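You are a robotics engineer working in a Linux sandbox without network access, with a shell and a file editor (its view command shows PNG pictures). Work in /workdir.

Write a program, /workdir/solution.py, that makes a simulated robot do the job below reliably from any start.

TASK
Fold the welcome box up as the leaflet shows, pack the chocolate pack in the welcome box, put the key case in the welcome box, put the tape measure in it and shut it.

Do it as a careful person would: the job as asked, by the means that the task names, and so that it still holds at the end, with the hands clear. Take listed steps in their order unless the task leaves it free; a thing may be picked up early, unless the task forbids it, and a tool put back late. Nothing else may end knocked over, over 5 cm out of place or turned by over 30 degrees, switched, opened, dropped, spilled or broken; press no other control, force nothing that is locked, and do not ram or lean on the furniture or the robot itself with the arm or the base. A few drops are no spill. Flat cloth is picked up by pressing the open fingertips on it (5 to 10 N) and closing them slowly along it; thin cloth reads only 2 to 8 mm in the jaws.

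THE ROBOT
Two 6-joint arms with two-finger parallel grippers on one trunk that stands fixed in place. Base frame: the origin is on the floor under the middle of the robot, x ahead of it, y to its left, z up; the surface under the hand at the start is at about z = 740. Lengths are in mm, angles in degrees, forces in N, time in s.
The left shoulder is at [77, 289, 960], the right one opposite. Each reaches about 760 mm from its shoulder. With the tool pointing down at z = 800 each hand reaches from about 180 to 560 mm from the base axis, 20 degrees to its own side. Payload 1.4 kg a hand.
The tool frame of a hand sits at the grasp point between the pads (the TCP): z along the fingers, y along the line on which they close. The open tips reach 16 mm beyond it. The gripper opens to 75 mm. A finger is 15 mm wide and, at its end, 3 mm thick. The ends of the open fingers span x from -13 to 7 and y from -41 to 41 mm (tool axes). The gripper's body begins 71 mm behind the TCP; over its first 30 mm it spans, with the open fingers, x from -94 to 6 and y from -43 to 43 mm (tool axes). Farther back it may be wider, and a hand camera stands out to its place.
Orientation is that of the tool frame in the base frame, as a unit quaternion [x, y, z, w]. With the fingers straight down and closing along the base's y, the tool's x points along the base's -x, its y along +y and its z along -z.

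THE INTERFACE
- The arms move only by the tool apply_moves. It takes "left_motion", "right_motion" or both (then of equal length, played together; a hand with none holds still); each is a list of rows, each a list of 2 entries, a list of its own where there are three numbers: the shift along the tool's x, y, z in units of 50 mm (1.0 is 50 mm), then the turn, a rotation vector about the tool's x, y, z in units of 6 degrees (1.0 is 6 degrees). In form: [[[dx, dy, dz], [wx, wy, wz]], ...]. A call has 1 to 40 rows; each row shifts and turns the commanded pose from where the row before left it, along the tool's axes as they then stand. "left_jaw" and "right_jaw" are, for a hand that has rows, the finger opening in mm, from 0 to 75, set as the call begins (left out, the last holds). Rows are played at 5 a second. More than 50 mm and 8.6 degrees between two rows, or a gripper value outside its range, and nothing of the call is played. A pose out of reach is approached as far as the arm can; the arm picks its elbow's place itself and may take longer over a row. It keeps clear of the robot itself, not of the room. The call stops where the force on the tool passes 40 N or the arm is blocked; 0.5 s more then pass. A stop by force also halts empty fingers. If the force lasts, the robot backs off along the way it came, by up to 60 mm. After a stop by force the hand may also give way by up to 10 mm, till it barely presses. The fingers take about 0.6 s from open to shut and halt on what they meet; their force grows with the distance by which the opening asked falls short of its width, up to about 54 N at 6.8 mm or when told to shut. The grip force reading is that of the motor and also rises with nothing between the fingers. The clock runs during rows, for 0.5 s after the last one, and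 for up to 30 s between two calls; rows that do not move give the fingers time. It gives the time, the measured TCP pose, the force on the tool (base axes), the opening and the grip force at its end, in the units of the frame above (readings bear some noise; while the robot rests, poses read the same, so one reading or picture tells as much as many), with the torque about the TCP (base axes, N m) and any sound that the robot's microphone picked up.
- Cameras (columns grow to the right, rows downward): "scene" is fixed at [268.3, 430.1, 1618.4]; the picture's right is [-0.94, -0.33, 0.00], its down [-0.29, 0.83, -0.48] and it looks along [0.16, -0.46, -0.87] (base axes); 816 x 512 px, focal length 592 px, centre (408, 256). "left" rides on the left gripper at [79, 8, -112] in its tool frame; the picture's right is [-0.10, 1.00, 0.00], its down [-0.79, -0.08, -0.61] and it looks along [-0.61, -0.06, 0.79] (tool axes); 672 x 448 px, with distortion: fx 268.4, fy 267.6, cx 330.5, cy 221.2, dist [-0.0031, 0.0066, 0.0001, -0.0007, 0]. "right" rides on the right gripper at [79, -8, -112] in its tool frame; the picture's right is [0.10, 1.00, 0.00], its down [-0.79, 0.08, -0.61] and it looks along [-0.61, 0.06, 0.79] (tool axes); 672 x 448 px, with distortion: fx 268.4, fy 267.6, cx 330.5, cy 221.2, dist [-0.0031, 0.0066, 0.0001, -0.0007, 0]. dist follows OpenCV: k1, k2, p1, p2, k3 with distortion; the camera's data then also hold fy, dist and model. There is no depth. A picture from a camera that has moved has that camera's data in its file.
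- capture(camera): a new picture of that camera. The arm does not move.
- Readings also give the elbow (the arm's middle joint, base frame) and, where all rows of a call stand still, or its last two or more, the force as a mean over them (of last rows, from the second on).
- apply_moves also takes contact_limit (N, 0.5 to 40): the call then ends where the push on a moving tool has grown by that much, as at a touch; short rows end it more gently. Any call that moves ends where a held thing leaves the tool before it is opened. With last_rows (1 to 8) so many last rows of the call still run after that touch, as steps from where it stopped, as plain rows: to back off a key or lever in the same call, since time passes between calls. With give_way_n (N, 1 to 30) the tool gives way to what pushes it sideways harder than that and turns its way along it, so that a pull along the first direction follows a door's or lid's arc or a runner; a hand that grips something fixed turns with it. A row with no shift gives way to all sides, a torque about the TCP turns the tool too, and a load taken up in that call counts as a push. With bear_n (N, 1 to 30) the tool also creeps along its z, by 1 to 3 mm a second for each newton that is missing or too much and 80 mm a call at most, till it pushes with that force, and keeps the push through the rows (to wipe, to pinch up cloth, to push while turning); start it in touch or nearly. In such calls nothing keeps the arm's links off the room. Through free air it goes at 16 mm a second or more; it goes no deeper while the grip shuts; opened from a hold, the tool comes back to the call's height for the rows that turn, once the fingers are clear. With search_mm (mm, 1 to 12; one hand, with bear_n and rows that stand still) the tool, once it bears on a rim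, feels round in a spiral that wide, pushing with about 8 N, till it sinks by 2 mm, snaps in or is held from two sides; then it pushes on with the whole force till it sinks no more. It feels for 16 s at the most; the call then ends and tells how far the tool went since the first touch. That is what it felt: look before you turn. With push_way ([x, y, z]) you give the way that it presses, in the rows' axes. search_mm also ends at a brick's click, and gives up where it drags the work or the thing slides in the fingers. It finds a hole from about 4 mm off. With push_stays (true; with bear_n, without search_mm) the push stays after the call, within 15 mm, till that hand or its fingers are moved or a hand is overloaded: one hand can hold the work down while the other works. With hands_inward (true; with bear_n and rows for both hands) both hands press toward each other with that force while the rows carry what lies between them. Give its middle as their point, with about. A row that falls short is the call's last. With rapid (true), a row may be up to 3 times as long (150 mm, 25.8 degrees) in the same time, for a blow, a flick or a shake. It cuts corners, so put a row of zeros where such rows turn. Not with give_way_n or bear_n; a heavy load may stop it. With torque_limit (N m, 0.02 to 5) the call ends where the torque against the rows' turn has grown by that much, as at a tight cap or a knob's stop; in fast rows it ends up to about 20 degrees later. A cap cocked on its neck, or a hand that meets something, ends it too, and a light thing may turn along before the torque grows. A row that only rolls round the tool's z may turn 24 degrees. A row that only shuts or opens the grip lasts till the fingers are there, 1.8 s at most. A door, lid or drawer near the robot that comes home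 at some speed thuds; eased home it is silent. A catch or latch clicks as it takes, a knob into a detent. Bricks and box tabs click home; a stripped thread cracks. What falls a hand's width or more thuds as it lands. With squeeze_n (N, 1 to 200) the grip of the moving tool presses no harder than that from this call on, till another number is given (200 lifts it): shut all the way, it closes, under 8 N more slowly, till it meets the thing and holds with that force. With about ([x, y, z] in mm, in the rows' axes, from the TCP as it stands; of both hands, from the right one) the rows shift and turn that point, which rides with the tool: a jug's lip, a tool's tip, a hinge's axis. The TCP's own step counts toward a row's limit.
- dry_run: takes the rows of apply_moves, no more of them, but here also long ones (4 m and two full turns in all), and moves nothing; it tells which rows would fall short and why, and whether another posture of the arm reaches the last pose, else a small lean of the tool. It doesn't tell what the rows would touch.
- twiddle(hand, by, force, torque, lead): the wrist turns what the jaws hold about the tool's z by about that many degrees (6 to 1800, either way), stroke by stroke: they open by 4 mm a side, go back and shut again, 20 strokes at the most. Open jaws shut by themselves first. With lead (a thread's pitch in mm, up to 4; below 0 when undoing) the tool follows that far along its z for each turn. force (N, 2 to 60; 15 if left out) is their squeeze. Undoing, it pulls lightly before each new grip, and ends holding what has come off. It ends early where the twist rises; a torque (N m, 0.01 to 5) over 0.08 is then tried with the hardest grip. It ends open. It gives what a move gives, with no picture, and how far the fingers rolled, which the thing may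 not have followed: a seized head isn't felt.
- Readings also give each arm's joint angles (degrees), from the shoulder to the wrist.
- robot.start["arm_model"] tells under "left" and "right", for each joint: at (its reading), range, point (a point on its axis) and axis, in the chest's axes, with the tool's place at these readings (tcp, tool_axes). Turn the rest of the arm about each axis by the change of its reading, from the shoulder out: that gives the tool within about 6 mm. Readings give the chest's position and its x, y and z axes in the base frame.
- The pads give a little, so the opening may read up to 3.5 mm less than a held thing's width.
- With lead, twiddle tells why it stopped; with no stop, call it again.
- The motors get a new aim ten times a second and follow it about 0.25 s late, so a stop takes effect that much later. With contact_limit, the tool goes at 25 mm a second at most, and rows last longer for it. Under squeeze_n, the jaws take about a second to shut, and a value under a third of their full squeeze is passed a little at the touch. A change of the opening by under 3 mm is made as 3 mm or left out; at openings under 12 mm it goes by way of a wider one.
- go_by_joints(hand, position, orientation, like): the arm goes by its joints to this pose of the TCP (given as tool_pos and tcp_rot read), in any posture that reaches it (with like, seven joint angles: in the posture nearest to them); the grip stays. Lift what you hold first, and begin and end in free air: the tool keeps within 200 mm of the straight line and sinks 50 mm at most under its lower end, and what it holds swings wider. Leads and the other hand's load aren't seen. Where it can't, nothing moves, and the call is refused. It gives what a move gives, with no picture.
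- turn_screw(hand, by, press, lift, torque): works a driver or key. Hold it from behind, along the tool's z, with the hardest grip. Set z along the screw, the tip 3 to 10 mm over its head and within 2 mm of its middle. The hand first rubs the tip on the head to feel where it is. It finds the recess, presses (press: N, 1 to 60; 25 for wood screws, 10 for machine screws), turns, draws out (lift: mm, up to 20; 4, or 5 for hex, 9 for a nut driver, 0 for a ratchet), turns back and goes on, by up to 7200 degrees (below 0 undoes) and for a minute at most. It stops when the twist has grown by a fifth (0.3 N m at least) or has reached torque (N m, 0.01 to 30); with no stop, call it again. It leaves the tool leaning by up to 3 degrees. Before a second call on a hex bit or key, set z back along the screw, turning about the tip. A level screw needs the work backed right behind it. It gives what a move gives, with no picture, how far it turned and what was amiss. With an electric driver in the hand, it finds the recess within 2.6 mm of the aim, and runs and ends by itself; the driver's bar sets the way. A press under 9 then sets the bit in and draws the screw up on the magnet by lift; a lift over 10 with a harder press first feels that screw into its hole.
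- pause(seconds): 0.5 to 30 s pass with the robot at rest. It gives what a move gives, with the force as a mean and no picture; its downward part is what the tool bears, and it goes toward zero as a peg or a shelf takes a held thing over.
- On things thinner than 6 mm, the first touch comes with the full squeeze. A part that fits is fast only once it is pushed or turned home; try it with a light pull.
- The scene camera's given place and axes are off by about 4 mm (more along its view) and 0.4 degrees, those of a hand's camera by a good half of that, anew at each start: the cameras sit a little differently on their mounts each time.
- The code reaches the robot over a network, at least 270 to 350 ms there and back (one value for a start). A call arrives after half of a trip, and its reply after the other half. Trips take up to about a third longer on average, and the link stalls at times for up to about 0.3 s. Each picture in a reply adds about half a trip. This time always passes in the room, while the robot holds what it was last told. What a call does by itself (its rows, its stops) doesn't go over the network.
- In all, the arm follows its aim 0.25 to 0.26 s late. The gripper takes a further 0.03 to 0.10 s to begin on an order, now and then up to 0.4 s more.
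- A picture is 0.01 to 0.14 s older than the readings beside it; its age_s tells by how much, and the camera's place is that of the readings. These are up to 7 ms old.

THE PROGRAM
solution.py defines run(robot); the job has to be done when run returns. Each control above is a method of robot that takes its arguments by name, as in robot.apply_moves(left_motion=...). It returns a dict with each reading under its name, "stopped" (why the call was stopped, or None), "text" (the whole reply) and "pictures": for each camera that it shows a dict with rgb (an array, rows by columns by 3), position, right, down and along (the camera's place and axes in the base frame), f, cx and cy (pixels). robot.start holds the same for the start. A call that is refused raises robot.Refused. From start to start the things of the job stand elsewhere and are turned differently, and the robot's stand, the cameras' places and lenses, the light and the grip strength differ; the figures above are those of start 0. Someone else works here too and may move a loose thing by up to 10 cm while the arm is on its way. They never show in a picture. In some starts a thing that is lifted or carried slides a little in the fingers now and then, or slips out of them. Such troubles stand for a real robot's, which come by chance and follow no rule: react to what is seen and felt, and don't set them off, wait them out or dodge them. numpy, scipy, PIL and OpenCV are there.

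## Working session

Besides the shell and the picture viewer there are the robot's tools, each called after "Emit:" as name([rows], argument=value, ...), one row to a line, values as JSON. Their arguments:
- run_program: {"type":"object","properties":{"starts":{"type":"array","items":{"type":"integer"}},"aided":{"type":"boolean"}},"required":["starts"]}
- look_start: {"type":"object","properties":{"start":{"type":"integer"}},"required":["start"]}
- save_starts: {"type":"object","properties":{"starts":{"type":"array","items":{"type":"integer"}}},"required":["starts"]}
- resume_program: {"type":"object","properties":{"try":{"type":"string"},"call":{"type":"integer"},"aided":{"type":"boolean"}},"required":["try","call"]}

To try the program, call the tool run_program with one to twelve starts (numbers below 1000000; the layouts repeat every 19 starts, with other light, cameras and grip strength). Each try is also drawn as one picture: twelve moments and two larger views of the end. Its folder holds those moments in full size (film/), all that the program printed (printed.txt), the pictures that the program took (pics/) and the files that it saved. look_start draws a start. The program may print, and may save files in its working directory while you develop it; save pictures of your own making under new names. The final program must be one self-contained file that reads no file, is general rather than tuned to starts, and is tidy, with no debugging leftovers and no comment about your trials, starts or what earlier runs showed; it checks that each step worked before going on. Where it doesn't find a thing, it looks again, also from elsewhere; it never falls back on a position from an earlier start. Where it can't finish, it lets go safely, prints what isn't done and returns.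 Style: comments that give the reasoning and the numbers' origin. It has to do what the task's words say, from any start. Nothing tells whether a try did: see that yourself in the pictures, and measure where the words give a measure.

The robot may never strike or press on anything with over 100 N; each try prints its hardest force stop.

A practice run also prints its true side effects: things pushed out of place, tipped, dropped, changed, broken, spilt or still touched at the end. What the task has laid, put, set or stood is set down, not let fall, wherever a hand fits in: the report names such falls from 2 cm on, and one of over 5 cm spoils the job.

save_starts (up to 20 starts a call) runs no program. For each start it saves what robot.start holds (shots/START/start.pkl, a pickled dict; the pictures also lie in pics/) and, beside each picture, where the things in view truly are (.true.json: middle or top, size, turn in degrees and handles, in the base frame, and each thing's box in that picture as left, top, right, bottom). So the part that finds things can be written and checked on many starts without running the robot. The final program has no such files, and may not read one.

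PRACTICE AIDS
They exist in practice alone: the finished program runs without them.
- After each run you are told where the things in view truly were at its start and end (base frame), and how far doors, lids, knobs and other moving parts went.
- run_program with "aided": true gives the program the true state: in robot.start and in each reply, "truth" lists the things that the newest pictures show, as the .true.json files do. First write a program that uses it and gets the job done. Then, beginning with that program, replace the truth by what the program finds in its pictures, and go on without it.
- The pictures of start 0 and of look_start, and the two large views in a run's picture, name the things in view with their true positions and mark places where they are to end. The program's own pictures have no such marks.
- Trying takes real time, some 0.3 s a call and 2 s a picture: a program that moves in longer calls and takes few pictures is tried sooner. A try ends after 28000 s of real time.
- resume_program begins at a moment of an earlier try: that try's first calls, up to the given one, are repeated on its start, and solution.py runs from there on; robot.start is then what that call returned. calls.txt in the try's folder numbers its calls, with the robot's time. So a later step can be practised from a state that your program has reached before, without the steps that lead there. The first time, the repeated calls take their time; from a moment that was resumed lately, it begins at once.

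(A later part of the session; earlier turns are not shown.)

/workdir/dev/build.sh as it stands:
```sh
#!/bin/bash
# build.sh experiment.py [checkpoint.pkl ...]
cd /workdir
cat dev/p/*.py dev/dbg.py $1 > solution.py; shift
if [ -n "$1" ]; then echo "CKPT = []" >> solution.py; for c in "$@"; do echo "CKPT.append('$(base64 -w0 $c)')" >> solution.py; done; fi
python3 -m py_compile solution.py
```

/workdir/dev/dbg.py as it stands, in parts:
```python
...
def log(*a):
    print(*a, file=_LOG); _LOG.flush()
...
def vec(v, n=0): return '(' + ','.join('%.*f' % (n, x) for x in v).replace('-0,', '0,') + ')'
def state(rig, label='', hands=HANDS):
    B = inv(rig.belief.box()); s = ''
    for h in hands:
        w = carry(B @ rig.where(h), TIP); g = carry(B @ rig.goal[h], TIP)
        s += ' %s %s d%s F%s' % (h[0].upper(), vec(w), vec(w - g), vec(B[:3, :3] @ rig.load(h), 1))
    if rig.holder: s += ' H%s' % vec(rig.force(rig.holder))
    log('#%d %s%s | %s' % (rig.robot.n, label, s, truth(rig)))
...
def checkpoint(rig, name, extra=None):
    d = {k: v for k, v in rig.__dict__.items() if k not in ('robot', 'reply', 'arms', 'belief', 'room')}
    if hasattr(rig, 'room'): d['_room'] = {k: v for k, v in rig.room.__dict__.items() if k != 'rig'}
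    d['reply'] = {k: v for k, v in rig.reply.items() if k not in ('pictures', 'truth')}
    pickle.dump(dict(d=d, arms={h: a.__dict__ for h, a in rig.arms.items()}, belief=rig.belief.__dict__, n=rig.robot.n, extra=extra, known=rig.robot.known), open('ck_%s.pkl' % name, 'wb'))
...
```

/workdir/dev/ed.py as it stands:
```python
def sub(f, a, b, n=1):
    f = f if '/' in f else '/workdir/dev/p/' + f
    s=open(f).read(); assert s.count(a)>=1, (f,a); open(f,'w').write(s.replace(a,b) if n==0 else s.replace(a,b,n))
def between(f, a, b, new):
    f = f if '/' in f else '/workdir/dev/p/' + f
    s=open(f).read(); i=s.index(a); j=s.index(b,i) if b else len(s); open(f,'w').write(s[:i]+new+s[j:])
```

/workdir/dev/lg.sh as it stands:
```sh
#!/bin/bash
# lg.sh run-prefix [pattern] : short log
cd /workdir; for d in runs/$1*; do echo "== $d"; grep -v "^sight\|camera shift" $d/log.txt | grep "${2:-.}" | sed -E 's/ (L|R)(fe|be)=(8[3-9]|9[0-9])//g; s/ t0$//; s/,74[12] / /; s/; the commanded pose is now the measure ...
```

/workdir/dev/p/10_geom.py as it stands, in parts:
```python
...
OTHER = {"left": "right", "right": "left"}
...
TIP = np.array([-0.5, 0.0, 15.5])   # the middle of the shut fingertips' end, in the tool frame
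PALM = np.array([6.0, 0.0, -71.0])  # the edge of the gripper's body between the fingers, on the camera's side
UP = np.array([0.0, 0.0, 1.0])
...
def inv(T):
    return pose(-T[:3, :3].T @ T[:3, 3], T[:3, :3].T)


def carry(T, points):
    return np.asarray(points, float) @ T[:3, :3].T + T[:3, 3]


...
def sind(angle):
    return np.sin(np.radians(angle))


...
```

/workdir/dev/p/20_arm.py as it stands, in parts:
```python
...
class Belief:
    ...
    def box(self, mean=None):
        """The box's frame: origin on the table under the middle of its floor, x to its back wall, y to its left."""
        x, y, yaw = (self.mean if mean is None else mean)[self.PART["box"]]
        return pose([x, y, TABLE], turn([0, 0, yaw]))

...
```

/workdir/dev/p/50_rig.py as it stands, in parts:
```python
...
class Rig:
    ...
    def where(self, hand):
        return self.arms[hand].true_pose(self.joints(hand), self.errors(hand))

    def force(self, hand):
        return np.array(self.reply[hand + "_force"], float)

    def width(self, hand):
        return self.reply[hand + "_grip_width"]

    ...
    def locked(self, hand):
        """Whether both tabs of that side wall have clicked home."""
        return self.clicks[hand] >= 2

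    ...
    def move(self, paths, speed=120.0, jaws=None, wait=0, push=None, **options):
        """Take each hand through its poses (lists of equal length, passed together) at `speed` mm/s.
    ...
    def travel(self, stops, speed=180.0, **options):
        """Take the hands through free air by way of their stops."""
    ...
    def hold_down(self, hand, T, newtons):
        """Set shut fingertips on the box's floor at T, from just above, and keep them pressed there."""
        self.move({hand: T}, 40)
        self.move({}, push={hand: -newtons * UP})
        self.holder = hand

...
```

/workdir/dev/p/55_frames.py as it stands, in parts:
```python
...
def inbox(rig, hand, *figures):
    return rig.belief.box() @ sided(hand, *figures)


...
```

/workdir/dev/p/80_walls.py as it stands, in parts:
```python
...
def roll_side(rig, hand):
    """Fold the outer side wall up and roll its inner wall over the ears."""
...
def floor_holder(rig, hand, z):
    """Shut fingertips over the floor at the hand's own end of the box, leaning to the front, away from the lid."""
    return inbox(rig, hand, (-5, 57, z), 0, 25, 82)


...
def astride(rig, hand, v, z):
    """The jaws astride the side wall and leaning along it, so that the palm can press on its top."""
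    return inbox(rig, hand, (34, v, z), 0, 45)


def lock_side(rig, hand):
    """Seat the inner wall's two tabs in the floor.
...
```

```bash
cd /workdir; grep -n "def lock_side" -A32 dev/p_066/80_walls.py; for d in runs/0[3-6]*; do n=$(grep -c "click" $d/log.txt 2>/dev/null); [ "$n" != "0" ] && echo "$d $n"; done | tr '\n' ' '
```

```text
242:def lock_side(rig, hand):
243-    """Seat the inner wall's two tabs in the floor. A light squeeze on the doubled wall lines them up with their slots;
244-    they drop in as the fingers let go again while the hand still bears on the wall's top."""
245-    clicks = rig.clicks
246-    rig.move({hand: astride(rig, hand, 92, 28)}, 60, jaws={hand: 28}, push={hand: np.zeros(3), OTHER[hand]: -8 * UP})
247-    for v, opening in ((95, 22), (98, 17)):
248-        rig.move({hand: astride(rig, hand, v, 26)}, 60, jaws={hand: opening}, wait=1)
249-    for newtons in (7, 10, 14, 18):
250-        rig.move({hand: astride(rig, hand, 99, 21)}, push={hand: -newtons * UP})
251-        rig.move({}, jaws={hand: 0}, squeeze_n=5, wait=5)
252-        state(rig, 'squeezed %.1f' % rig.width(hand), [hand])  # dev
253-        rig.move({}, jaws={hand: 15}, wait=2)
254-        if rig.clicks >= clicks + 2:
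255-            break
256-    rig.move({}, jaws={hand: 24}, push={hand: -18 * UP}, squeeze_n=200, wait=1)
257-    state(rig, 'pressed', [hand])  # dev
258-    rig.locked[hand] += rig.clicks - clicks
259-    rig.move({}, push={hand: np.zeros(3)})
260-    rig.move({hand: [astride(rig, hand, 100, 45), inbox(rig, hand, (10, 105, 110), 0, 30)]}, 100)
runs/040_start2 1 runs/041_start2 2 runs/042_start2 1 runs/043_start2 1 runs/044_start2 2 runs/060_start2 2 runs/061_start5 2 runs/063_start1 1 runs/065_start1 1 runs/066_start1 1 runs/066_start8 2 
```

```bash
cd /workdir; for r in 061 066; do dev/lg.sh $r "roll 150\|squeez\|click\|open L\|open R\|pressed\|firm \|astride" 170 | head -60; done
```

```text
== runs/061_start1
#219 roll 150 L (-4,88,33) d(0,0,0) F(0.6,-1.1,-3.8) H(1,0,19) | F=86 B=85 Lo=90 Lt=93 Li=54 box 409,-1 y0
#241 roll 150 L (-9,88,28) d(-5,0,-5) F(-0.6,-0.3,0.3) H(1,2,17) | F=84 B=84 Lo=88 Lt=79 Li=74 Rfe=81 box 401,-3 y6
#247 squeezed 8.8 L (20,98,17) d(-8,-1,-4) F(-1.6,1.4,-7.6) H(2,2,16) | F=84 B=84 Lo=90 Lt=71 Li=109 Rfe=81 box 402,-4 y6
#250 pressed L (14,96,11) d(-14,-4,-8) F(-4.9,2.9,-6.7) H(2,1,15) | F=84 B=84 Lo=90 Lt=70 Li=109 Rfe=81 box 402,-4 y6
== runs/061_start5
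#218 roll 150 L (-3,88,36) d(1,0,3) F(1.6,-1.7,-4.2) H(1,1,18) | F=86 B=86 Lo=90 Lt=98 Li=47 box 411,6 y-1
   #222 ['heard: click, click']
#224 squeezed 8.8 L (16,100,14) d(-12,1,-7) F(-0.3,0.7,-8.8) H(1,0,19) | F=88 B=88 Lo=90 Lt=91 Li=89 box 420,2 y-4
#227 pressed L (12,102,8) d(-16,2,-11) F(-1.6,1.2,-15.4) H(1,1,18) | F=88 B=88 Lo=90 Lt=91 Li=88 box 420,2 y-4
#279 roll 150 R (-4,-87,35) d(0,1,1) F(0.9,0.9,-5.1) H(0,0,19) | F=88 Lo=90 Lt=91 Li=88 Ro=90 Rt=99 Ri=47 box 421,1 y-4
#285 squeezed 8.8 R (16,-99,14) d(-12,0,-7) F(-0.3,-1.1,-8.3) H(1,-1,18) | F=88 Lo=90 Lt=91 Li=88 Ro=90 Rt=72 Ri=108 box 426,4 y-2
   #288 ['heard: click, click']
#288 pressed R (11,-100,6) d(-17,0,-13) F(-1.5,-1.9,-13.3) H(2,-1,17) | F=89 Lo=90 Lt=91 Li=89 Ro=90 Rt=90 Ri=90 box 426,4 y-2
#400 pressed L (-44,15,61) d(-2,5,-7) F(-2.4,2.6,-7.9) R (66,-13,55) d(-1,-3,-3) F(-0.2,0.1,0.7) | F=89 B=91 lid=91 tuck=88 Lo=90 Lt=91 Li=89 Lw=89 Rw=89 box 420,-1 y-5
== runs/066_start0
#273 roll 150 L (-6,85,31) d(-2,-3,-2) F(2.2,-0.9,-5.3) H(-1,-1,19) | F=86 B=85 Lo=90 Lt=93 Li=55 box 419,5 y-1
#278 squeezed 17.6 L (23,94,21) d(-5,-5,0) F(1.8,0.7,-8.0) H(0,0,8) | F=86 B=85 Lo=89 Lt=77 Li=94 box 425,3 y-4
#281 squeezed 18.0 L (21,93,18) d(-7,-6,-3) F(1.2,1.0,-9.8) H(-1,-1,10) | F=86 B=85 Lo=89 Lt=77 Li=94 box 425,3 y-4
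#284 squeezed 18.0 L (19,93,14) d(-9,-6,-7) F(-0.1,1.7,-12.0) H(-1,0,9) | F=86 B=85 Lo=89 Lt=76 Li=94 box 425,3 y-4
#287 squeezed 17.6 L (15,93,11) d(-13,-6,-10) F(-0.0,2.0,-16.0) H(0,0,8) | F=86 B=85 Lo=89 Lt=76 Li=95 box 425,3 y-4
#289 pressed L (14,91,10) d(-14,-8,-11) F(-0.6,2.4,-14.0) H(0,0,9) | F=86 B=85 Lo=89 Lt=76 Li=95 box 425,3 y-4
#311 roll 150 L (-13,87,25) d(-9,-1,-8) F(0.5,-0.2,-1.3) H(-1,-1,21) | F=85 B=84 Lo=88 Lt=76 Li=78 box 424,3 y-4
#317 squeezed 16.6 L (23,95,19) d(-5,-4,-2) F(-0.9,1.1,-4.6) H(1,0,9) | F=85 B=84 Lo=89 Lt=74 Li=98 box 428,1 y-6
#320 squeezed 16.6 L (22,94,16) d(-6,-5,-5) F(-1.8,1.6,-6.4) H(1,2,9) | F=85 B=84 Lo=89 Lt=74 Li=98 box 428,1 y-6
#323 squeezed 16.6 L (20,94,14) d(-8,-5,-7) F(-1.7,1.8,-10.0) H(1,1,8) | F=85 B=84 Lo=89 Lt=74 Li=98 box 428,1 y-6
#326 squeezed 16.6 L (16,93,11) d(-12,-6,-10) F(-1.2,1.9,-14.5) H(1,0,8) | F=85 B=84 Lo=89 Lt=74 Li=98 box 428,2 y-6
#328 pressed L (15,91,10) d(-13,-8,-11) F(-0.1,2.0,-15.0) H(1,1,10) | F=85 B=84 Lo=89 Lt=74 Li=98 box 428,2 y-6
#352 roll 150 L (-12,87,27) d(-8,-1,-7) F(-1.6,-0.0,2.2) H(-1,-1,20) | F=85 B=84 Lo=88 Lt=75 Li=79 box 428,2 y-6
#357 squeezed 15.5 L (26,95,22) d(-2,-4,1) F(-1.3,0.8,-4.2) H(0,1,9) | F=85 B=84 Lo=89 Lt=73 Li=99 box 430,0 y-8
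#360 squeezed 15.5 L (24,95,19) d(-4,-4,-2) F(-1.5,1.1,-7.2) H(0,0,10) | F=85 B=84 Lo=89 Lt=73 Li=100 box 430,0 y-8
#363 squeezed 15.5 L (21,94,14) d(-7,-5,-7) F(-3.9,2.1,-8.3) H(2,-1,10) | F=85 B=84 Lo=90 Lt=73 Li=100 box 430,0 y-7
#398 roll 150 L (-12,87,27) d(-8,-1,-6) F(-0.6,0.1,0.3) H(-1,-1,20) | F=83 B=83 Lo=88 Lt=73 Li=80 Rfe=78 box 419,-1 y0
#404 squeezed 16.2 L (26,94,22) d(-2,-5,1) F(-0.1,0.9,-6.2) H(0,0,8) | F=84 B=83 Lo=89 Lt=75 Li=97 Rfe=78 box 422,-2 y-2
#407 squeezed 16.2 L (25,93,19) d(-3,-6,-2) F(-0.1,1.1,-8.9) H(0,0,10) | F=84 B=83 Lo=89 Lt=74 Li=98 Rfe=78 box 422,-2 y-2
#410 squeezed 16.6 L (22,92,15) d(-6,-7,-6) F(-1.4,1.8,-10.6) H(0,0,9) | F=84 B=83 Lo=89 Lt=74 Li=98 Rfe=78 box 422,-2 y-2
#413 squeezed 16.2 L (18,93,11) d(-10,-6,-10) F(-1.2,2.0,-14.0) H(0,0,10) | F=84 B=83 Lo=89 Lt=74 Li=98 Rfe=78 box 422,-2 y-2
#415 pressed L (18,90,11) d(-10,-9,-10) F(-1.0,2.3,-13.9) H(0,0,11) | F=84 B=83 Lo=89 Lt=74 Li=98 Rfe=78 box 422,-2 y-2
== runs/066_start1
#225 roll 150 L (-4,87,32) d(0,-1,-1) F(2.5,-1.3,-6.5) H(0,-1,18) | F=86 B=86 Lo=90 Lt=97 Li=51 box 408,2 y0
#231 squeezed 14.6 L (19,96,14) d(-9,-3,-7) F(-0.9,1.2,-2.6) H(1,1,9) | F=86 B=86 Lo=90 Lt=71 Li=109 box 422,-6 y-5
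#234 squeezed 11.2 L (18,94,13) d(-10,-5,-8) F(-3.0,2.1,-2.0) H(2,1,9) | F=86 B=86 Lo=90 Lt=74 Li=106 box 422,-6 y-5
#237 squeezed 12.6 L (12,95,11) d(-16,-4,-10) F(0.4,1.6,-10.3) H(1,1,9) | F=83 B=86 Lo=90 Lt=76 Li=104 box 422,-6 y-5
#240 squeezed 10.4 L (8,95,7) d(-20,-4,-14) F(-1.3,2.3,-11.1) H(1,1,8) | F=83 B=86 Lo=90 Lt=77 Li=104 box 422,-6 y-5
#242 pressed L (7,90,7) d(-21,-9,-14) F(-1.4,3.2,-9.7) H(2,1,10) | F=83 B=86 Lo=90 Lt=76 Li=103 box 422,-6 y-5
#266 roll 150 L (-15,89,23) d(-11,1,-11) F(-2.0,0.1,2.8) H(1,1,17) | F=83 B=86 Lo=90 Lt=78 Li=102 box 422,-6 y-5
   #270 ['heard: click, click']
#271 squeezed 9.4 L (19,100,17) d(-9,1,-4) F(-0.5,0.4,-4.1) H(0,-1,8) | F=88 B=88 Lo=90 Lt=83 Li=97 box 423,-7 y-6
#273 pressed L (13,95,11) d(-15,-4,-10) F(-3.0,2.1,-11.0) H(0,0,8) | F=88 B=88 Lo=90 Lt=89 Li=91 box 423,-7 y-6
#323 roll 150 R (-1,-88,35) d(3,0,1) F(-3.5,0.1,2.5) H(-1,0,20) | F=88 Lo=90 Lt=89 Li=91 Ro=90 Rt=100 Ri=46 box 422,-8 y-6
#328 squeezed 17.3 R (26,-94,24) d(-2,5,3) F(2.1,-0.2,-9.6) H(1,1,9) | F=88 Lo=90 Lt=89 Li=91 Ro=89 Rt=76 Ri=95 box 435,-4 y-1
#331 squeezed 17.5 R (25,-94,21) d(-3,5,-0) F(1.8,-0.3,-11.6) H(-1,1,9) | F=88 Lo=90 Lt=89 Li=91 Ro=89 Rt=76 Ri=95 box 435,-4 y-1
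#334 squeezed 18.0 R (23,-94,16) d(-5,5,-5) F(0.6,-1.0,-13.6) H(-1,0,9) | F=88 Lo=90 Lt=89 Li=91 Ro=89 Rt=76 Ri=96 box 435,-4 y-1
#337 squeezed 17.8 R (20,-95,14) d(-8,4,-7) F(0.1,-1.2,-16.7) H(1,0,9) | F=88 Lo=90 Lt=89 Li=91 Ro=89 Rt=76 Ri=96 box 435,-4 y-1
#339 pressed R (19,-94,13) d(-9,5,-8) F(-1.0,-1.8,-14.1) H(-1,0,9) | F=88 Lo=90 Lt=89 Li=91 Ro=89 Rt=76 Ri=96 box 435,-4 y-1
#370 roll 150 R (-11,-89,28) d(-7,-1,-6) F(-0.4,0.4,-0.1) H(0,1,19) | F=88 B=88 Lo=90 Lt=89 Li=91 Ro=88 Rt=78 Ri=75 box 411,2 y0
#375 squeezed 18.2 R (26,-97,23) d(-2,2,2) F(-0.5,-0.5,-5.8) H(1,1,7) | F=88 B=88 Lo=90 Lt=89 Li=91 Ro=89 Rt=78 Ri=91 box 415,3 y2
#378 squeezed 18.2 R (26,-97,21) d(-2,2,0) F(-1.4,-0.8,-7.3) H(0,1,9) | F=88 B=88 Lo=90 Lt=89 Li=91 Ro=89 Rt=78 Ri=92 box 415,3 y2
#381 squeezed 18.4 R (24,-97,16) d(-4,2,-5) F(-2.7,-1.5,-9.6) H(0,2,8) | F=88 B=88 Lo=90 Lt=89 Li=91 Ro=89 Rt=77 Ri=94 box 415,3 y2
#384 squeezed 18.2 R (20,-98,13) d(-8,1,-8) F(-3.5,-1.8,-11.8) H(0,0,9) | F=88 B=88 Lo=90 Lt=89 Li=91 Ro=89 Rt=77 Ri=94 box 415,3 y2
#386 pressed R (20,-97,13) d(-8,2,-8) F(-1.9,-1.4,-13.2) H(-1,0,10) | F=88 B=88 Lo=90 Lt=89 Li=91 Ro=89 Rt=77 Ri=94 box 415,3 y2
#408 roll 150 R (-11,-89,28) d(-7,-1,-5) F(-1.6,-0.0,2.1) H(0,1,20) | F=88 Lo=90 Lt=89 Li=91 Ro=88 Rt=78 Ri=76 box 415,3 y2
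#413 squeezed 17.8 R (25,-97,23) d(-3,2,2) F(-1.0,-0.9,-5.4) H(0,0,7) | F=88 Lo=90 Lt=89 Li=91 Ro=89 Rt=78 Ri=92 box 417,3 y3
#416 squeezed 18.2 R (23,-97,20) d(-5,2,-1) F(-1.3,-1.0,-7.0) H(2,-1,7) | F=88 Lo=90 Lt=89 Li=91 Ro=89 Rt=78 Ri=92 box 417,3 y3
#419 squeezed 18.4 R (21,-96,17) d(-7,3,-4) F(-2.2,-1.5,-9.8) H(0,0,8) | F=88 Lo=90 Lt=89 Li=91 Ro=89 Rt=78 Ri=93 box 417,3 y3
#422 squeezed 18.4 R (19,-97,13) d(-9,2,-8) F(-2.0,-1.6,-13.2) H(1,1,7) | F=88 Lo=90 Lt=89 Li=91 Ro=89 Rt=77 Ri=93 box 417,3 y3
#424 pressed R (17,-95,12) d(-11,4,-9) F(-0.9,-1.5,-14.1) H(1,-1,9) | F=88 Lo=90 Lt=89 Li=91 Ro=89 Rt=77 Ri=93 box 417,3 y3
#446 roll 150 R (-10,-88,26) d(-6,0,-8) F(-2.7,-0.3,3.3) H(1,0,19) | F=88 Lo=90 Lt=89 Li=91 Ro=88 Rt=78 Ri=76 box 416,3 y3
#451 squeezed 17.3 R (26,-97,23) d(-2,2,2) F(0.7,-0.1,-6.5) H(0,0,10) | F=88 Lo=90 Lt=89 Li=91 Ro=89 Rt=76 Ri=94 box 419,4 y4
#454 squeezed 17.3 R (25,-97,20) d(-3,2,-1) F(-1.5,-0.8,-6.5) H(0,0,10) | F=88 Lo=90 Lt=89 Li=91 Ro=89 Rt=76 Ri=95 box 419,4 y4
#457 squeezed 17.5 R (22,-96,16) d(-6,3,-5) F(-1.8,-1.2,-9.7) H(0,1,10) | F=88 Lo=90 Lt=89 Li=91 Ro=89 Rt=76 Ri=95 box 419,4 y4
#460 squeezed 17.5 R (19,-97,13) d(-9,2,-8) F(-1.2,-1.2,-14.2) H(1,1,10) | F=88 Lo=90 Lt=89 Li=91 Ro=89 Rt=76 Ri=96 box 419,4 y4
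#462 pressed R (18,-95,12) d(-10,4,-9) F(-1.6,-1.5,-12.6) H(-1,0,10) | F=88 Lo=90 Lt=89 Li=91 Ro=89 Rt=76 Ri=96 box 419,4 y4
== runs/066_start3
#240 roll 150 L (-2,88,35) d(2,0,2) F(-0.5,-1.2,-1.0) H(-1,-1,20) | F=87 B=86 Lo=90 Lt=98 Li=46 box 437,7 y0
```

```bash
cd /workdir; cat > dev/e30.py <<'EOF'

def st(rig, label, hand):
    tr = {t['name'][12:]: t['now'] for t in rig.robot.truth if 'now' in t}
    a = [tr.get(f'{hand} {n}', np.nan) for n in ('outer wall', 'wall top', 'inner wall')]
    o, t, i = a
    tipv = 6.7 * sind(t) + 70.4 * sind(t + i); tipz = 1.35 + 69.5 * sind(o) + 6.7 * sind(o + t) + 70.4 * sind(o + t + i)
    B = inv(rig.belief.box()); w = carry(B @ rig.where(hand), TIP)
    log('#%d %-10s w%.1f g%.0f o%.1f t%.1f i%.1f tab v%.2f z%.2f tip%s F%s' % (rig.robot.n, label, rig.width(hand), rig.reply[hand + '_grip_force'], *a, tipv, tipz, vec(w), vec(rig.force(hand))), rig.clicks[hand])
def job(rig):
    hand = rig.rolling = 'left' if not rig.locked('left') else 'right'; other = OTHER[hand]
    rig.travel({other: floor_holder(rig, other, 110)}, jaws={other: 0})
    rig.move({other: floor_holder(rig, other, 15)}, 140)
    rig.hold_down(other, floor_holder(rig, other, 5), 18)
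    roll_side(rig, hand)
    checkpoint(rig, '%03d' % rig.robot.n)
    st(rig, 'rolled', hand)
    rig.move({hand: astride(rig, hand, 92, 28)}, 60, jaws={hand: 28}, push={hand: np.zeros(3), OTHER[hand]: -12 * UP})
    st(rig, '28', hand)
    rig.bearing[hand] = PALM
    for v, opening in ((95, 22), (98, 17), (99, 13)):
        rig.move({hand: astride(rig, hand, v, 24)}, 60, jaws={hand: opening}, wait=2)
        st(rig, str(opening), hand)
    rig.move({hand: astride(rig, hand, 99, 20)}, push={hand: np.zeros(3)})
    rig.move({}, jaws={hand: 0}, squeeze_n=18, wait=6); st(rig, 'firm', hand)
    rig.move({}, jaws={hand: 16}, wait=3); st(rig, 'open', hand)
    checkpoint(rig, '%03d' % rig.robot.n)
    for n in (8, 16, 24, 32):
        rig.move({hand: astride(rig, hand, 99, 17)}, push={hand: -n * UP}, wait=3); st(rig, 'push %d' % n, hand)
        if rig.locked(hand): return
    rig.move({}, push={hand: -12 * UP})
    for sq in (2, 3, 5, 8, 12):
        rig.move({}, jaws={hand: 0}, squeeze_n=sq, wait=10); st(rig, 'sq %d' % sq, hand)
        rig.move({}, jaws={hand: 16}, wait=3); st(rig, 'open', hand)
        if rig.locked(hand): return
EOF
cat dev/stub.py dev/e30.py > /tmp/e.py; dev/build.sh /tmp/e.py runs/066_start0/ck_242.pkl
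```

```text
(no output)
```

Emit:
resume_program(try="066_start0", call=242, aided=true)

```text
start 0: the program ran to its end; ended at 676 s after 56 calls; force stops 0; side effects: welcome box is still touched; welcome box left roll is still touched; picture: runs/069_start0/film.png
truly, at the start (base frame, mm): welcome box middle [377.0, -37.0, 741.0], turned -113.0 degrees; chocolate pack middle [398.0, -338.0, 748.0], turned -22.0 degrees; welcome box inside top [381.0, -38.0, 743.0], turned -113.0 degrees; key case middle [340.0, 260.0, 748.0], turned -136.0 degrees; tape measure middle [578.0, 116.0, 748.0], turned 88.0 degrees; welcome box right outer wall middle [324.0, -164.0, 741.0], turned to -0.0 degrees (shut 90.0, open 0.0); welcome box right front ear middle [243.0, -117.0, 741.0], turned to -0.0 degrees (shut 90.0, open 0.0); welcome box right wall top middle [309.0, -199.0, 741.0], turned to 0.0 degrees (shut 90.0, open 0.0); welcome box right inner wall middle [294.0, -233.0, 741.0], turned to 0.0 degrees (shut 90.0, open 0.0); welcome box left front ear middle [341.0, 116.0, 741.0], turned to -0.0 degrees (shut 90.0, open 0.0); welcome box right back ear middle [413.0, -189.0, 741.0], turned to 0.0 degrees (shut 90.0, open 0.0); welcome box front wall middle [291.0, 0.0, 741.0], turned to 0.0 degrees (shut 90.0, open 0.0); welcome box back wall middle [464.0, -73.0, 741.0], turned to -0.0 degrees (shut 90.0, open 0.0); welcome box left outer wall middle [431.0, 90.0, 741.0], turned to -0.0 degrees (shut 90.0, open 0.0); welcome box left wall top middle [445.0, 125.0, 741.0], turned to 0.0 degrees (shut 90.0, open 0.0); welcome box left inner wall middle [460.0, 160.0, 741.0], turned to 0.0 degrees (shut 90.0, open 0.0)
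truly, at the end (base frame, mm): welcome box middle [422.0, 3.0, 741.0], turned -92.0 degrees; chocolate pack middle [400.0, -448.0, 748.0], turned 5.0 degrees; welcome box inside top [426.0, 3.0, 743.0], turned -92.0 degrees; key case middle [319.0, 347.0, 748.0], turned 161.0 degrees; tape measure middle [515.0, 293.0, 748.0], turned 59.0 degrees; welcome box left back ear middle [461.0, 102.0, 776.0], turned to 89.5 degrees (shut 90.0, open 0.0); welcome box left inner wall middle [426.0, 100.0, 777.0], turned to 94.2 degrees (shut 90.0, open 0.0); welcome box left outer wall middle [427.0, 106.0, 776.0], turned to 89.6 degrees (shut 90.0, open 0.0); welcome box left wall top middle [426.0, 103.0, 811.0], turned to 85.9 degrees (shut 90.0, open 0.0); welcome box right front ear middle [384.0, -97.0, 776.0], turned to 86.8 degrees (shut 90.0, open 0.0); welcome box left front ear middle [392.0, 104.0, 776.0], turned to 89.5 degrees (shut 90.0, open 0.0); welcome box right back ear middle [452.0, -100.0, 776.0], turned to 87.2 degrees (shut 90.0, open 0.0); welcome box front wall middle [362.0, 6.0, 776.0], turned to 87.4 degrees (shut 90.0, open 0.0); welcome box right outer wall middle [416.0, -135.0, 742.0], turned to 0.0 degrees (shut 90.0, open 0.0); welcome box back wall middle [483.0, 0.0, 776.0], turned to 87.3 degrees (shut 90.0, open 0.0); welcome box left lid wing middle [495.0, 118.0, 868.0], turned to -0.0 degrees (shut 90.0, open 0.0)
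truly, parts that move: welcome box right outer wall turns from 90 (shut) to 0 (open) degrees: -0 at the start, -0 to 0.1 on the way, 0 at the end; welcome box right front ear turns from 90 (shut) to 0 (open) degrees: -0 at the start, -0 to 86.9 on the way, 86.8 at the end; welcome box right wall top turns from 90 (shut) to 0 (open) degrees: 0 at the start, 0 to 0.1 on the way, 0.1 at the end; welcome box right inner wall turns from 90 (shut) to 0 (open) degrees: 0 at the start, 0 to 0 on the way, -0 at the end; welcome box left front ear turns from 90 (shut) to 0 (open) degrees: -0 at the start, -0 to 90.7 on the way, 89.5 at the end; welcome box right back ear turns from 90 (shut) to 0 (open) degrees: 0 at the start, 0 to 87.3 on the way, 87.2 at the end; welcome box front wall turns from 90 (shut) to 0 (open) degrees: 0 at the start, 0 to 87.4 on the way, 87.4 at the end; welcome box back wall turns from 90 (shut) to 0 (open) degrees: -0 at the start, -0 to 87.3 on the way, 87.3 at the end
```

```bash
cd /workdir; dev/lg.sh 069 " tab \|click\|STOP\|Trace\|Error" 200; ls runs/069*/ck*
```

```text
== runs/069_start0
#273 rolled     w35.3 g1 o88.9 t93.8 i60.2 tab v37.55 z7.85 tip(22,90,23) F(-1,1,1) 0
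#274 28         w28.4 g4 o88.8 t94.3 i66.0 tab v30.41 z4.70 tip(24,94,23) F(0,-1,-1) 0
   #275 STOP row 3 (left hand): the held thing left the tool [-0.3, -1.1, -0.2] [1.8, -0.7, 0.3]
#276 22         w21.6 g1 o89.0 t78.5 i89.0 tab v21.80 z3.83 tip(31,95,22) F(0,0,2) 0
   #277 STOP row 3 (left hand): the held thing left the tool [0.0, 0.0, 1.6] [-0.4, -0.5, 0.3]
#278 17         w16.6 g4 o89.3 t74.2 i98.0 tab v16.00 z3.12 tip(31,96,23) F(0,0,0) 0
   #279 STOP row 3 (left hand): the held thing left the tool [0.5, -0.4, -0.5] [-0.2, 0.2, -0.2]
#280 13         w13.0 g0 o89.8 t69.5 i108.4 tab v8.86 z2.87 tip(32,99,24) F(-1,-1,0) 0
#282 firm       w9.0 g19 o90.0 t69.7 i110.3 tab v6.28 z2.77 tip(33,98,21) F(-1,1,3) 0
#283 open       w15.8 g0 o89.9 t69.3 i109.4 tab v7.86 z2.85 tip(34,98,22) F(0,0,0) 0
#284 push 8     w15.8 g0 o89.9 t69.4 i109.4 tab v7.75 z2.84 tip(32,98,19) F(-1,1,11) 0
#285 push 16    w15.8 g0 o89.9 t69.4 i109.3 tab v7.87 z2.84 tip(30,97,16) F(-1,0,17) 0
#286 push 24    w15.8 g0 o89.8 t69.5 i109.2 tab v7.87 z2.84 tip(25,98,12) F(1,-2,23) 0
#287 push 32    w15.8 g0 o89.8 t69.6 i109.1 tab v7.88 z2.83 tip(21,98,5) F(1,-3,28) 0
#289 sq 2       w13.3 g2 o90.2 t69.0 i109.7 tab v7.85 z2.84 tip(31,98,18) F(-2,-1,15) 0
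#290 open       w15.8 g0 o89.8 t69.5 i109.2 tab v7.87 z2.84 tip(31,97,18) F(0,-2,13) 0
#291 sq 3       w10.8 g3 o90.4 t68.7 i110.0 tab v7.84 z2.85 tip(31,97,18) F(-2,1,14) 0
#292 open       w15.8 g0 o89.9 t69.4 i109.3 tab v7.87 z2.84 tip(31,96,18) F(-1,0,14) 0
#293 sq 5       w10.8 g5 o90.4 t68.7 i110.2 tab v7.59 z2.84 tip(31,97,17) F(-2,0,14) 0
#294 open       w15.8 g0 o89.9 t69.4 i109.4 tab v7.75 z2.84 tip(31,97,17) F(-1,1,15) 0
#295 sq 8       w8.6 g21 o90.0 t69.9 i110.1 tab v6.29 z2.75 tip(32,98,18) F(0,0,12) 0
#296 open       w15.8 g0 o89.9 t69.4 i109.3 tab v7.87 z2.84 tip(32,95,18) F(-2,-1,12) 0
#297 sq 12      w9.0 g14 o90.0 t71.6 i108.5 tab v6.23 z2.56 tip(31,98,17) F(0,0,11) 0
   #298 ['heard: click, click']
#298 open       w15.8 g0 o89.6 t85.9 i94.2 tab v6.56 z0.97 tip(32,96,16) F(-1,-1,13) 2
runs/069_start0/ck_273.pkl
runs/069_start0/ck_283.pkl
```

```bash
cd /workdir; sed -n '1,/^def job/p' dev/e30.py | head -n -1 > dev/st.py; cat > dev/e31.py <<'EOF'
def job(rig):
    hand = rig.rolling
    for n in (0, 10, 20):
        rig.move({hand: astride(rig, hand, 99, 17 if n else 20)}, push={hand: -n * UP}, wait=1)
        for w in (9, 8.5, 8, 7.5, 7, 6.5):
            rig.move({}, jaws={hand: w}, squeeze_n=200, wait=10); st(rig, 'p%d w %.1f' % (n, w), hand)
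            rig.move({}, jaws={hand: 14}, wait=3); st(rig, 'open', hand)
            if rig.locked(hand): break
        if rig.locked(hand): break
    for n in (8, 16, 24):
        rig.move({hand: astride(rig, hand, 99, 17)}, push={hand: -n * UP}, wait=3); st(rig, 'push %d' % n, hand)
EOF
cat dev/stub.py dev/st.py dev/e31.py > /tmp/e.py; dev/build.sh /tmp/e.py runs/069_start0/ck_283.pkl
```

```text
(no output)
```

Emit:
resume_program(try="069_start0", call=283, aided=true)

```text
start 0: the program ran to its end; ended at 659 s after 14 calls; force stops 0; side effects: welcome box is still touched; welcome box left roll is still touched; picture: runs/070_start0/film.png
truly, at the start (base frame, mm): welcome box middle [377.0, -37.0, 741.0], turned -113.0 degrees; chocolate pack middle [398.0, -338.0, 748.0], turned -22.0 degrees; welcome box inside top [381.0, -38.0, 743.0], turned -113.0 degrees; key case middle [340.0, 260.0, 748.0], turned -136.0 degrees; tape measure middle [578.0, 116.0, 748.0], turned 88.0 degrees; welcome box right outer wall middle [324.0, -164.0, 741.0], turned to -0.0 degrees (shut 90.0, open 0.0); welcome box right front ear middle [243.0, -117.0, 741.0], turned to -0.0 degrees (shut 90.0, open 0.0); welcome box right wall top middle [309.0, -199.0, 741.0], turned to 0.0 degrees (shut 90.0, open 0.0); welcome box right inner wall middle [294.0, -233.0, 741.0], turned to 0.0 degrees (shut 90.0, open 0.0); welcome box left front ear middle [341.0, 116.0, 741.0], turned to -0.0 degrees (shut 90.0, open 0.0); welcome box right back ear middle [413.0, -189.0, 741.0], turned to 0.0 degrees (shut 90.0, open 0.0); welcome box front wall middle [291.0, 0.0, 741.0], turned to 0.0 degrees (shut 90.0, open 0.0); welcome box back wall middle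 [464.0, -73.0, 741.0], turned to -0.0 degrees (shut 90.0, open 0.0); welcome box left outer wall middle [431.0, 90.0, 741.0], turned to -0.0 degrees (shut 90.0, open 0.0); welcome box left wall top middle [445.0, 125.0, 741.0], turned to 0.0 degrees (shut 90.0, open 0.0); welcome box left inner wall middle [460.0, 160.0, 741.0], turned to 0.0 degrees (shut 90.0, open 0.0)
truly, at the end (base frame, mm): welcome box middle [422.0, 3.0, 741.0], turned -92.0 degrees; chocolate pack middle [400.0, -448.0, 748.0], turned 5.0 degrees; welcome box inside top [426.0, 3.0, 743.0], turned -92.0 degrees; key case middle [319.0, 347.0, 748.0], turned 161.0 degrees; tape measure middle [515.0, 293.0, 748.0], turned 59.0 degrees; welcome box left back ear middle [460.0, 102.0, 776.0], turned to 89.5 degrees (shut 90.0, open 0.0); welcome box left inner wall middle [426.0, 100.0, 777.0], turned to 89.5 degrees (shut 90.0, open 0.0); welcome box left outer wall middle [427.0, 107.0, 776.0], turned to 89.6 degrees (shut 90.0, open 0.0); welcome box left wall top middle [426.0, 103.0, 811.0], turned to 90.3 degrees (shut 90.0, open 0.0); welcome box right front ear middle [384.0, -97.0, 776.0], turned to 86.8 degrees (shut 90.0, open 0.0); welcome box left front ear middle [393.0, 105.0, 776.0], turned to 89.5 degrees (shut 90.0, open 0.0); welcome box right back ear middle [452.0, -99.0, 776.0], turned to 87.2 degrees (shut 90.0, open 0.0); welcome box front wall middle [362.0, 6.0, 776.0], turned to 87.8 degrees (shut 90.0, open 0.0); welcome box right outer wall middle [416.0, -135.0, 742.0], turned to 0.0 degrees (shut 90.0, open 0.0); welcome box back wall middle [482.0, 0.0, 776.0], turned to 87.7 degrees (shut 90.0, open 0.0); welcome box left lid wing middle [494.0, 118.0, 868.0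], turned to -0.0 degrees (shut 90.0, open 0.0)
truly, parts that move: welcome box right outer wall turns from 90 (shut) to 0 (open) degrees: -0 at the start, -0 to 0.1 on the way, 0 at the end; welcome box right front ear turns from 90 (shut) to 0 (open) degrees: -0 at the start, -0 to 86.9 on the way, 86.8 at the end; welcome box right wall top turns from 90 (shut) to 0 (open) degrees: 0 at the start, 0 to 0.1 on the way, 0.1 at the end; welcome box right inner wall turns from 90 (shut) to 0 (open) degrees: 0 at the start, 0 to 0 on the way, -0 at the end; welcome box left front ear turns from 90 (shut) to 0 (open) degrees: -0 at the start, -0 to 90 on the way, 89.5 at the end; welcome box right back ear turns from 90 (shut) to 0 (open) degrees: 0 at the start, 0 to 87.3 on the way, 87.2 at the end; welcome box front wall turns from 90 (shut) to 0 (open) degrees: 0 at the start, 0 to 87.8 on the way, 87.8 at the end; welcome box back wall turns from 90 (shut) to 0 (open) degrees: -0 at the start, -0 to 87.7 on the way, 87.7 at the end
```

```bash
cd /workdir; dev/lg.sh 070 " tab \|click\|STOP\|Trace\|Error" 200
```

```text
== runs/070_start0
#285 p0 w 9.0   w9.4 g6 o89.8 t77.0 i103.3 tab v6.16 z1.98 tip(34,99,21) F(-1,0,2) 0
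#286 open       w14.4 g0 o89.7 t77.2 i102.1 tab v7.39 z1.98 tip(34,99,21) F(-1,0,2) 0
#287 p0 w 8.5   w8.6 g32 o89.7 t77.8 i102.5 tab v6.18 z1.90 tip(34,98,21) F(0,0,3) 0
#288 open       w13.7 g0 o89.7 t78.0 i101.3 tab v7.41 z1.89 tip(34,99,21) F(-1,0,2) 0
#289 p0 w 8.0   w9.4 g9 o89.7 t79.6 i100.7 tab v6.22 z1.69 tip(34,98,21) F(-1,1,2) 0
#290 open       w14.0 g0 o89.6 t79.6 i99.7 tab v7.45 z1.72 tip(34,99,21) F(-2,0,2) 0
#291 p0 w 7.5   w8.6 g32 o89.7 t79.9 i100.4 tab v6.23 z1.66 tip(34,99,21) F(-2,0,3) 0
#292 open       w13.7 g0 o89.6 t79.8 i99.5 tab v7.45 z1.69 tip(34,99,21) F(-1,0,2) 0
   #293 ['heard: click, click']
#293 p0 w 7.0   w8.6 g34 o89.8 t80.4 i99.9 tab v6.24 z1.59 tip(34,99,21) F(0,0,2) 2
#294 open       w13.7 g0 o89.7 t80.3 i99.0 tab v7.46 z1.62 tip(34,99,21) F(-1,0,2) 2
#295 push 8     w13.7 g0 o89.7 t80.3 i99.0 tab v7.46 z1.62 tip(32,98,18) F(0,0,10) 2
#296 push 16    w13.7 g0 o89.6 t84.5 i94.9 tab v7.41 z1.15 tip(30,97,15) F(2,-2,15) 2
#297 push 24    w13.7 g0 o89.6 t90.3 i89.5 tab v6.95 z0.46 tip(26,97,10) F(0,-3,24) 2
```

```bash
cd /workdir; cat > /tmp/ed1.py <<'EOF'
import sys; sys.path.insert(0, 'dev')
from ed import *
s = open('dev/p/80_walls.py').read()
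i = s.index('def lock_side')
s = s[:i] + '''def lock_side(rig, hand):
    """Seat the inner wall's two tabs in the floor.

    They scrape over the floor to their slots as the jaws close on the doubled wall, which is 9.3 mm thick. A hard squeeze
    would then hold the inner wall up, so the jaws are only just closed to that width, again and again, while the palm bears
    on the wall's top. It takes 24 N there to bring the tabs right home."""
    rig.move({hand: astride(rig, hand, 92, 28)}, 60, jaws={hand: 28}, push={hand: np.zeros(3), OTHER[hand]: -12 * UP})
    rig.bearing[hand] = PALM
    for v, opening in ((95, 22), (98, 17), (99, 13)):
        rig.move({hand: astride(rig, hand, v, 24)}, 60, jaws={hand: opening}, wait=1)
    for newtons, opening in ((0, 9), (10, 9), (12, 8), (16, 9), (16, 8.5), (20, 9), (0, 7), (20, 8), (24, 9), (24, 8.5)):
        rig.move({hand: astride(rig, hand, 99, 18 if newtons else 21)}, push={hand: -newtons * UP})
        rig.move({}, jaws={hand: opening}, wait=7)
        state(rig, 'squeezed %d %.1f %.0f' % (newtons, rig.width(hand), rig.reply[hand + '_grip_force']), [hand])  # dev
        rig.move({}, jaws={hand: 14}, wait=2)
        if rig.locked(hand):
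            break
    rig.move({hand: astride(rig, hand, 99, 18)}, push={hand: -26 * UP}, wait=3)
    state(rig, 'pressed', [hand])  # dev
    for opening in (9, 16):
        rig.move({}, jaws={hand: opening}, wait=4)
    state(rig, 'pressed', [hand])  # dev
    rig.move({}, push={hand: np.zeros(3)})
    rig.bearing[hand] = TIP
    rig.move({hand: [astride(rig, hand, 100, 45), inbox(rig, hand, (10, 105, 110), 0, 30)]}, 100)
'''
open('dev/p/80_walls.py', 'w').write(s)
EOF
python3 /tmp/ed1.py; dev/build.sh dev/stub.py runs/066_start0/ck_242.pkl runs/066_start3/ck_209.pkl runs/066_start1/ck_194.pkl runs/066_start8/ck_199.pkl runs/066_start8/ck_342.pkl runs/066_start1/ck_292.pkl runs/066_start8/ck_259.pkl
```

```text
(no output)
```

Emit:
resume_program(try="066_start0", call=242, aided=true)

```text
start 0: the program ran to its end; ended at 962 s after 209 calls; force stops 0; side effects: none; picture: runs/071_start0/film.png
truly, at the start (base frame, mm): welcome box middle [377.0, -37.0, 741.0], turned -113.0 degrees; chocolate pack middle [398.0, -338.0, 748.0], turned -22.0 degrees; welcome box inside top [381.0, -38.0, 743.0], turned -113.0 degrees; key case middle [340.0, 260.0, 748.0], turned -136.0 degrees; tape measure middle [578.0, 116.0, 748.0], turned 88.0 degrees; welcome box right outer wall middle [324.0, -164.0, 741.0], turned to -0.0 degrees (shut 90.0, open 0.0); welcome box right front ear middle [243.0, -117.0, 741.0], turned to -0.0 degrees (shut 90.0, open 0.0); welcome box right wall top middle [309.0, -199.0, 741.0], turned to 0.0 degrees (shut 90.0, open 0.0); welcome box right inner wall middle [294.0, -233.0, 741.0], turned to 0.0 degrees (shut 90.0, open 0.0); welcome box left front ear middle [341.0, 116.0, 741.0], turned to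 -0.0 degrees (shut 90.0, open 0.0); welcome box right back ear middle [413.0, -189.0, 741.0], turned to 0.0 degrees (shut 90.0, open 0.0); welcome box front wall middle [291.0, 0.0, 741.0], turned to 0.0 degrees (shut 90.0, open 0.0); welcome box back wall middle [464.0, -73.0, 741.0], turned to -0.0 degrees (shut 90.0, open 0.0); welcome box left outer wall middle [431.0, 90.0, 741.0], turned to -0.0 degrees (shut 90.0, open 0.0); welcome box left wall top middle [445.0, 125.0, 741.0], turned to 0.0 degrees (shut 90.0, open 0.0); welcome box left inner wall middle [460.0, 160.0, 741.0], turned to 0.0 degrees (shut 90.0, open 0.0)
truly, at the end (base frame, mm): welcome box middle [420.0, 5.0, 741.0], turned -92.0 degrees; chocolate pack middle [422.0, 6.0, 751.0], turned 89.0 degrees; welcome box inside top [424.0, 5.0, 743.0], turned -92.0 degrees; key case middle [423.0, 5.0, 767.0], turned 88.0 degrees; tape measure middle [425.0, 10.0, 783.0], turned -93.0 degrees; welcome box right lid wing middle [471.0, -104.0, 872.0], turned to 52.9 degrees (shut 90.0, open 0.0); welcome box tuck flap middle [518.0, 2.0, 951.0], turned to -1.3 degrees (shut 90.0, open 0.0); welcome box lid middle [494.0, 3.0, 866.0], turned to -15.3 degrees (shut 90.0, open 0.0); welcome box right wall top middle [417.0, -95.0, 810.0], turned to 91.4 degrees (shut 90.0, open 0.0); welcome box left lid wing middle [479.0, 112.0, 871.0], turned to 51.1 degrees (shut 90.0, open 0.0); welcome box right inner wall middle [417.0, -91.0, 776.0], turned to 88.0 degrees (shut 90.0, open 0.0); welcome box right outer wall middle [417.0, -98.0, 776.0], turned to 89.6 degrees (shut 90.0, open 0.0); welcome box right back ear middle [450.0, -96.0, 775.0], turned to 89.5 degrees (shut 90.0, open 0.0); welcome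 box front wall middle [361.0, 7.0, 776.0], turned to 89.4 degrees (shut 90.0, open 0.0); welcome box left wall top middle [424.0, 106.0, 810.0], turned to 90.4 degrees (shut 90.0, open 0.0); welcome box back wall middle [479.0, 3.0, 776.0], turned to 90.1 degrees (shut 90.0, open 0.0)
truly, parts that move: welcome box right outer wall turns from 90 (shut) to 0 (open) degrees: -0 at the start, -0 to 90.4 on the way, 89.6 at the end; welcome box right front ear turns from 90 (shut) to 0 (open) degrees: -0 at the start, -0 to 90 on the way, 89.5 at the end; welcome box right wall top turns from 90 (shut) to 0 (open) degrees: 0 at the start, 0 to 99.7 on the way, 91.4 at the end; welcome box right inner wall turns from 90 (shut) to 0 (open) degrees: 0 at the start, -6.6 to 99.2 on the way, 88 at the end; welcome box left front ear turns from 90 (shut) to 0 (open) degrees: -0 at the start, -0 to 90 on the way, 89.5 at the end; welcome box right back ear turns from 90 (shut) to 0 (open) degrees: 0 at the start, 0 to 90 on the way, 89.5 at the end; welcome box front wall turns from 90 (shut) to 0 (open) degrees: 0 at the start, 0 to 89.4 on the way, 89.4 at the end; welcome box back wall turns from 90 (shut) to 0 (open) degrees: -0 at the start, -0 to 90.1 on the way, 90.1 at the end
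packing the key case: stopped in row 5 (left hand): the held thing left the tool; the commanded pose is now the measured one; looking again
folding the wings in: an arm fell short of its pose; looking again
backing off: an arm fell short of its pose
backing off: an arm fell short of its pose
backing off: stopped in row 1 (left hand): the arm was blocked (arm near the other arm); the commanded pose is now the measured one
gave up getting the hands clear
```

```bash
cd /workdir; dev/lg.sh 071 ">>\|squeezed\|pressed\|click\|STOP.*force\|SNAG\|GAVE\|Trace\|Error\|seen\|inside\|^end\|grip" 170
```

```text
== runs/071_start0
>> rolling the left side wall
#279 squeezed 0 9.4 6 L (34,99,23) d(0,0,2) F(0.3,0.0,-0.9) H(1,1,13) | F=86 B=85 Lo=90 Lt=70 Li=110 box 423,3 y-2
   #282 ['heard: click, click']
#282 squeezed 10 9.4 5 L (31,98,17) d(-3,-1,-1) F(-1.7,1.2,-3.2) H(0,1,13) | F=88 B=88 Lo=90 Lt=80 Li=100 box 423,3 y-2
#284 pressed L (24,96,9) d(-10,-3,-9) F(-1.1,2.5,-12.6) H(1,1,11) | F=88 B=88 Lo=90 Lt=90 Li=89 box 423,3 y-2
#286 pressed L (25,95,9) d(-9,-4,-9) F(-0.2,2.3,-13.8) H(1,1,12) | F=88 B=88 Lo=90 Lt=91 Li=89 box 423,3 y-2
#295 seen 2v q0.96 err (-1.1,0.1,-0.4) Rt+4 | Lo=90 Lt=91 Li=89 Rw=10 box 423,3 y-2
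>> bending the lid back
#307 seen 2v q0.96 err (-0.6,0.6,-0.5) Rt+5 | Lo=90 Lt=90 Li=89 Rw=10 box 423,3 y-2
>> rolling the right side wall
   #342 ['heard: click, click']
#345 squeezed 0 9.7 3 R (34,-100,21) d(0,-1,0) F(-1.4,-0.2,1.4) H(0,-1,11) | F=89 Lo=90 Lt=90 Li=89 Ro=90 Rt=82 Ri=99 box 427,5 y0
#347 pressed R (28,-103,12) d(-6,-4,-6) F(-1.4,-1.3,-11.8) H(2,0,10) | F=89 Lo=90 Lt=90 Li=89 Ro=90 Rt=90 Ri=89 box 427,5 y0
#349 pressed R (28,-102,12) d(-6,-3,-6) F(-1.3,-1.4,-11.7) H(0,0,12) | F=89 Lo=90 Lt=90 Li=89 Ro=90 Rt=91 Ri=88 box 427,5 y0
#358 seen 2v q0.96 err (-0.9,0.0,-0.2)  | Lo=90 Lt=90 Li=89 Ro=90 Rt=91 Ri=88 Rw=10 box 427,5 y0
>> packing the chocolate pack
#365 grip 50.0 6.3 R (-27,-454,1) d(-2,0,-3) F(-0.2,0.3,1.9) | F=89 B=89 lid=-19 tuck=-1 Lo=90 Lt=90 Li=89 Ro=90 box 427,5 y0
#376 seen 2v q0.96 err (-0.4,0.3,-0.2)  | Lo=90 Lt=90 Li=89 Ro=90 Rt=91 Ri=88 Rw=10 box 427,5 y0
inside chocolate pack [0.72, 0.76] {'name': 'chocolate pack', 'centre': [428.0, 6.0, 751.0], 'size': [110.0, 50.0, 16.0], 'yaw': 91.0, 'tilt': 0, 'foot_top_z': [743.0, 75
>> packing the key case
#382 grip 47.5 13.8 L (-112,342,0) d(-4,0,-3) F(0.1,-0.5,3.2) | Lo=90 Lt=90 Li=89 Ro=90 Rt=91 Ri=88 Rw=10 box 427,5 y0
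SNAG stopped in row 5 (left hand): the held thing left the tool
#392 seen 2v q0.96 err (-0.5,0.3,-0.2)  | Lo=90 Lt=90 Li=89 Ro=90 Rt=91 Ri=88 Rw=10 box 427,5 y0
inside key case [0.0, 0.0] {'name': 'key case', 'centre': [330.0, 341.0, 748.0], 'size': [95.0, 48.0, 16.0], 'yaw': 159.0, 'tilt': 0, 'foot_top_z': [740.0, 756.0]}
>> packing the key case
#408 grip 47.5 14.3 L (-101,335,2) d(-3,0,-2) F(-0.3,-0.3,2.2) | F=89 Lo=90 Lt=90 Li=89 Ro=90 Rt=91 Ri=88 Rw=10 box 427,5 y0
#419 seen 2v q0.96 err (-0.5,0.9,-0.1)  | tuck=-1 Lo=90 Lt=90 Li=89 Ro=90 Rt=91 Ri=88 Rw=10 box 427,5 y0
inside key case [0.95, 0.94] {'name': 'key case', 'centre': [430.0, 4.0, 767.0], 'size': [95.0, 48.0, 16.0], 'yaw': 90.0, 'tilt': 0, 'foot_top_z': [759.0, 775.0]}
>> packing the tape measure
#424 grip 51.8 15.2 L (87,285,2) d(-1,1,-2) F(-0.2,-0.1,0.9) | B=89 lid=-19 Lo=90 Lt=90 Li=89 Ro=90 Rt=91 Ri=88 Rw=10 box 427,5 y0
#435 seen 2v q0.96 err (0.0,2.0,-0.2)  | tuck=-1 Lo=90 Lt=90 Li=89 Lw=1 Ro=90 Rt=91 Ri=88 Rw=10 box 426,0 y-1
inside tape measure [1.4, 1.34] {'name': 'tape measure', 'centre': [432.0, 5.0, 783.0], 'size': [52.0, 52.0, 16.0], 'yaw': -92.0, 'tilt': 0, 'foot_top_z': [775.0, 791.0]}
>> folding the wings in
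SNAG an arm fell short of its pose
SNAG AGAIN an arm fell short of its pose
SNAG AGAIN an arm fell short of its pose
SNAG AGAIN stopped in row 1 (left hand): the arm was blocked (arm near the other arm)
GAVE UP GiveUp('getting the hands clear')
end F=89 B=90 lid=-15 tuck=-1 Lt=90 Lw=51 Ro=90 Rt=91 Ri=88 Rw=53 box 420,5 y-2 t0 t 961.6
```

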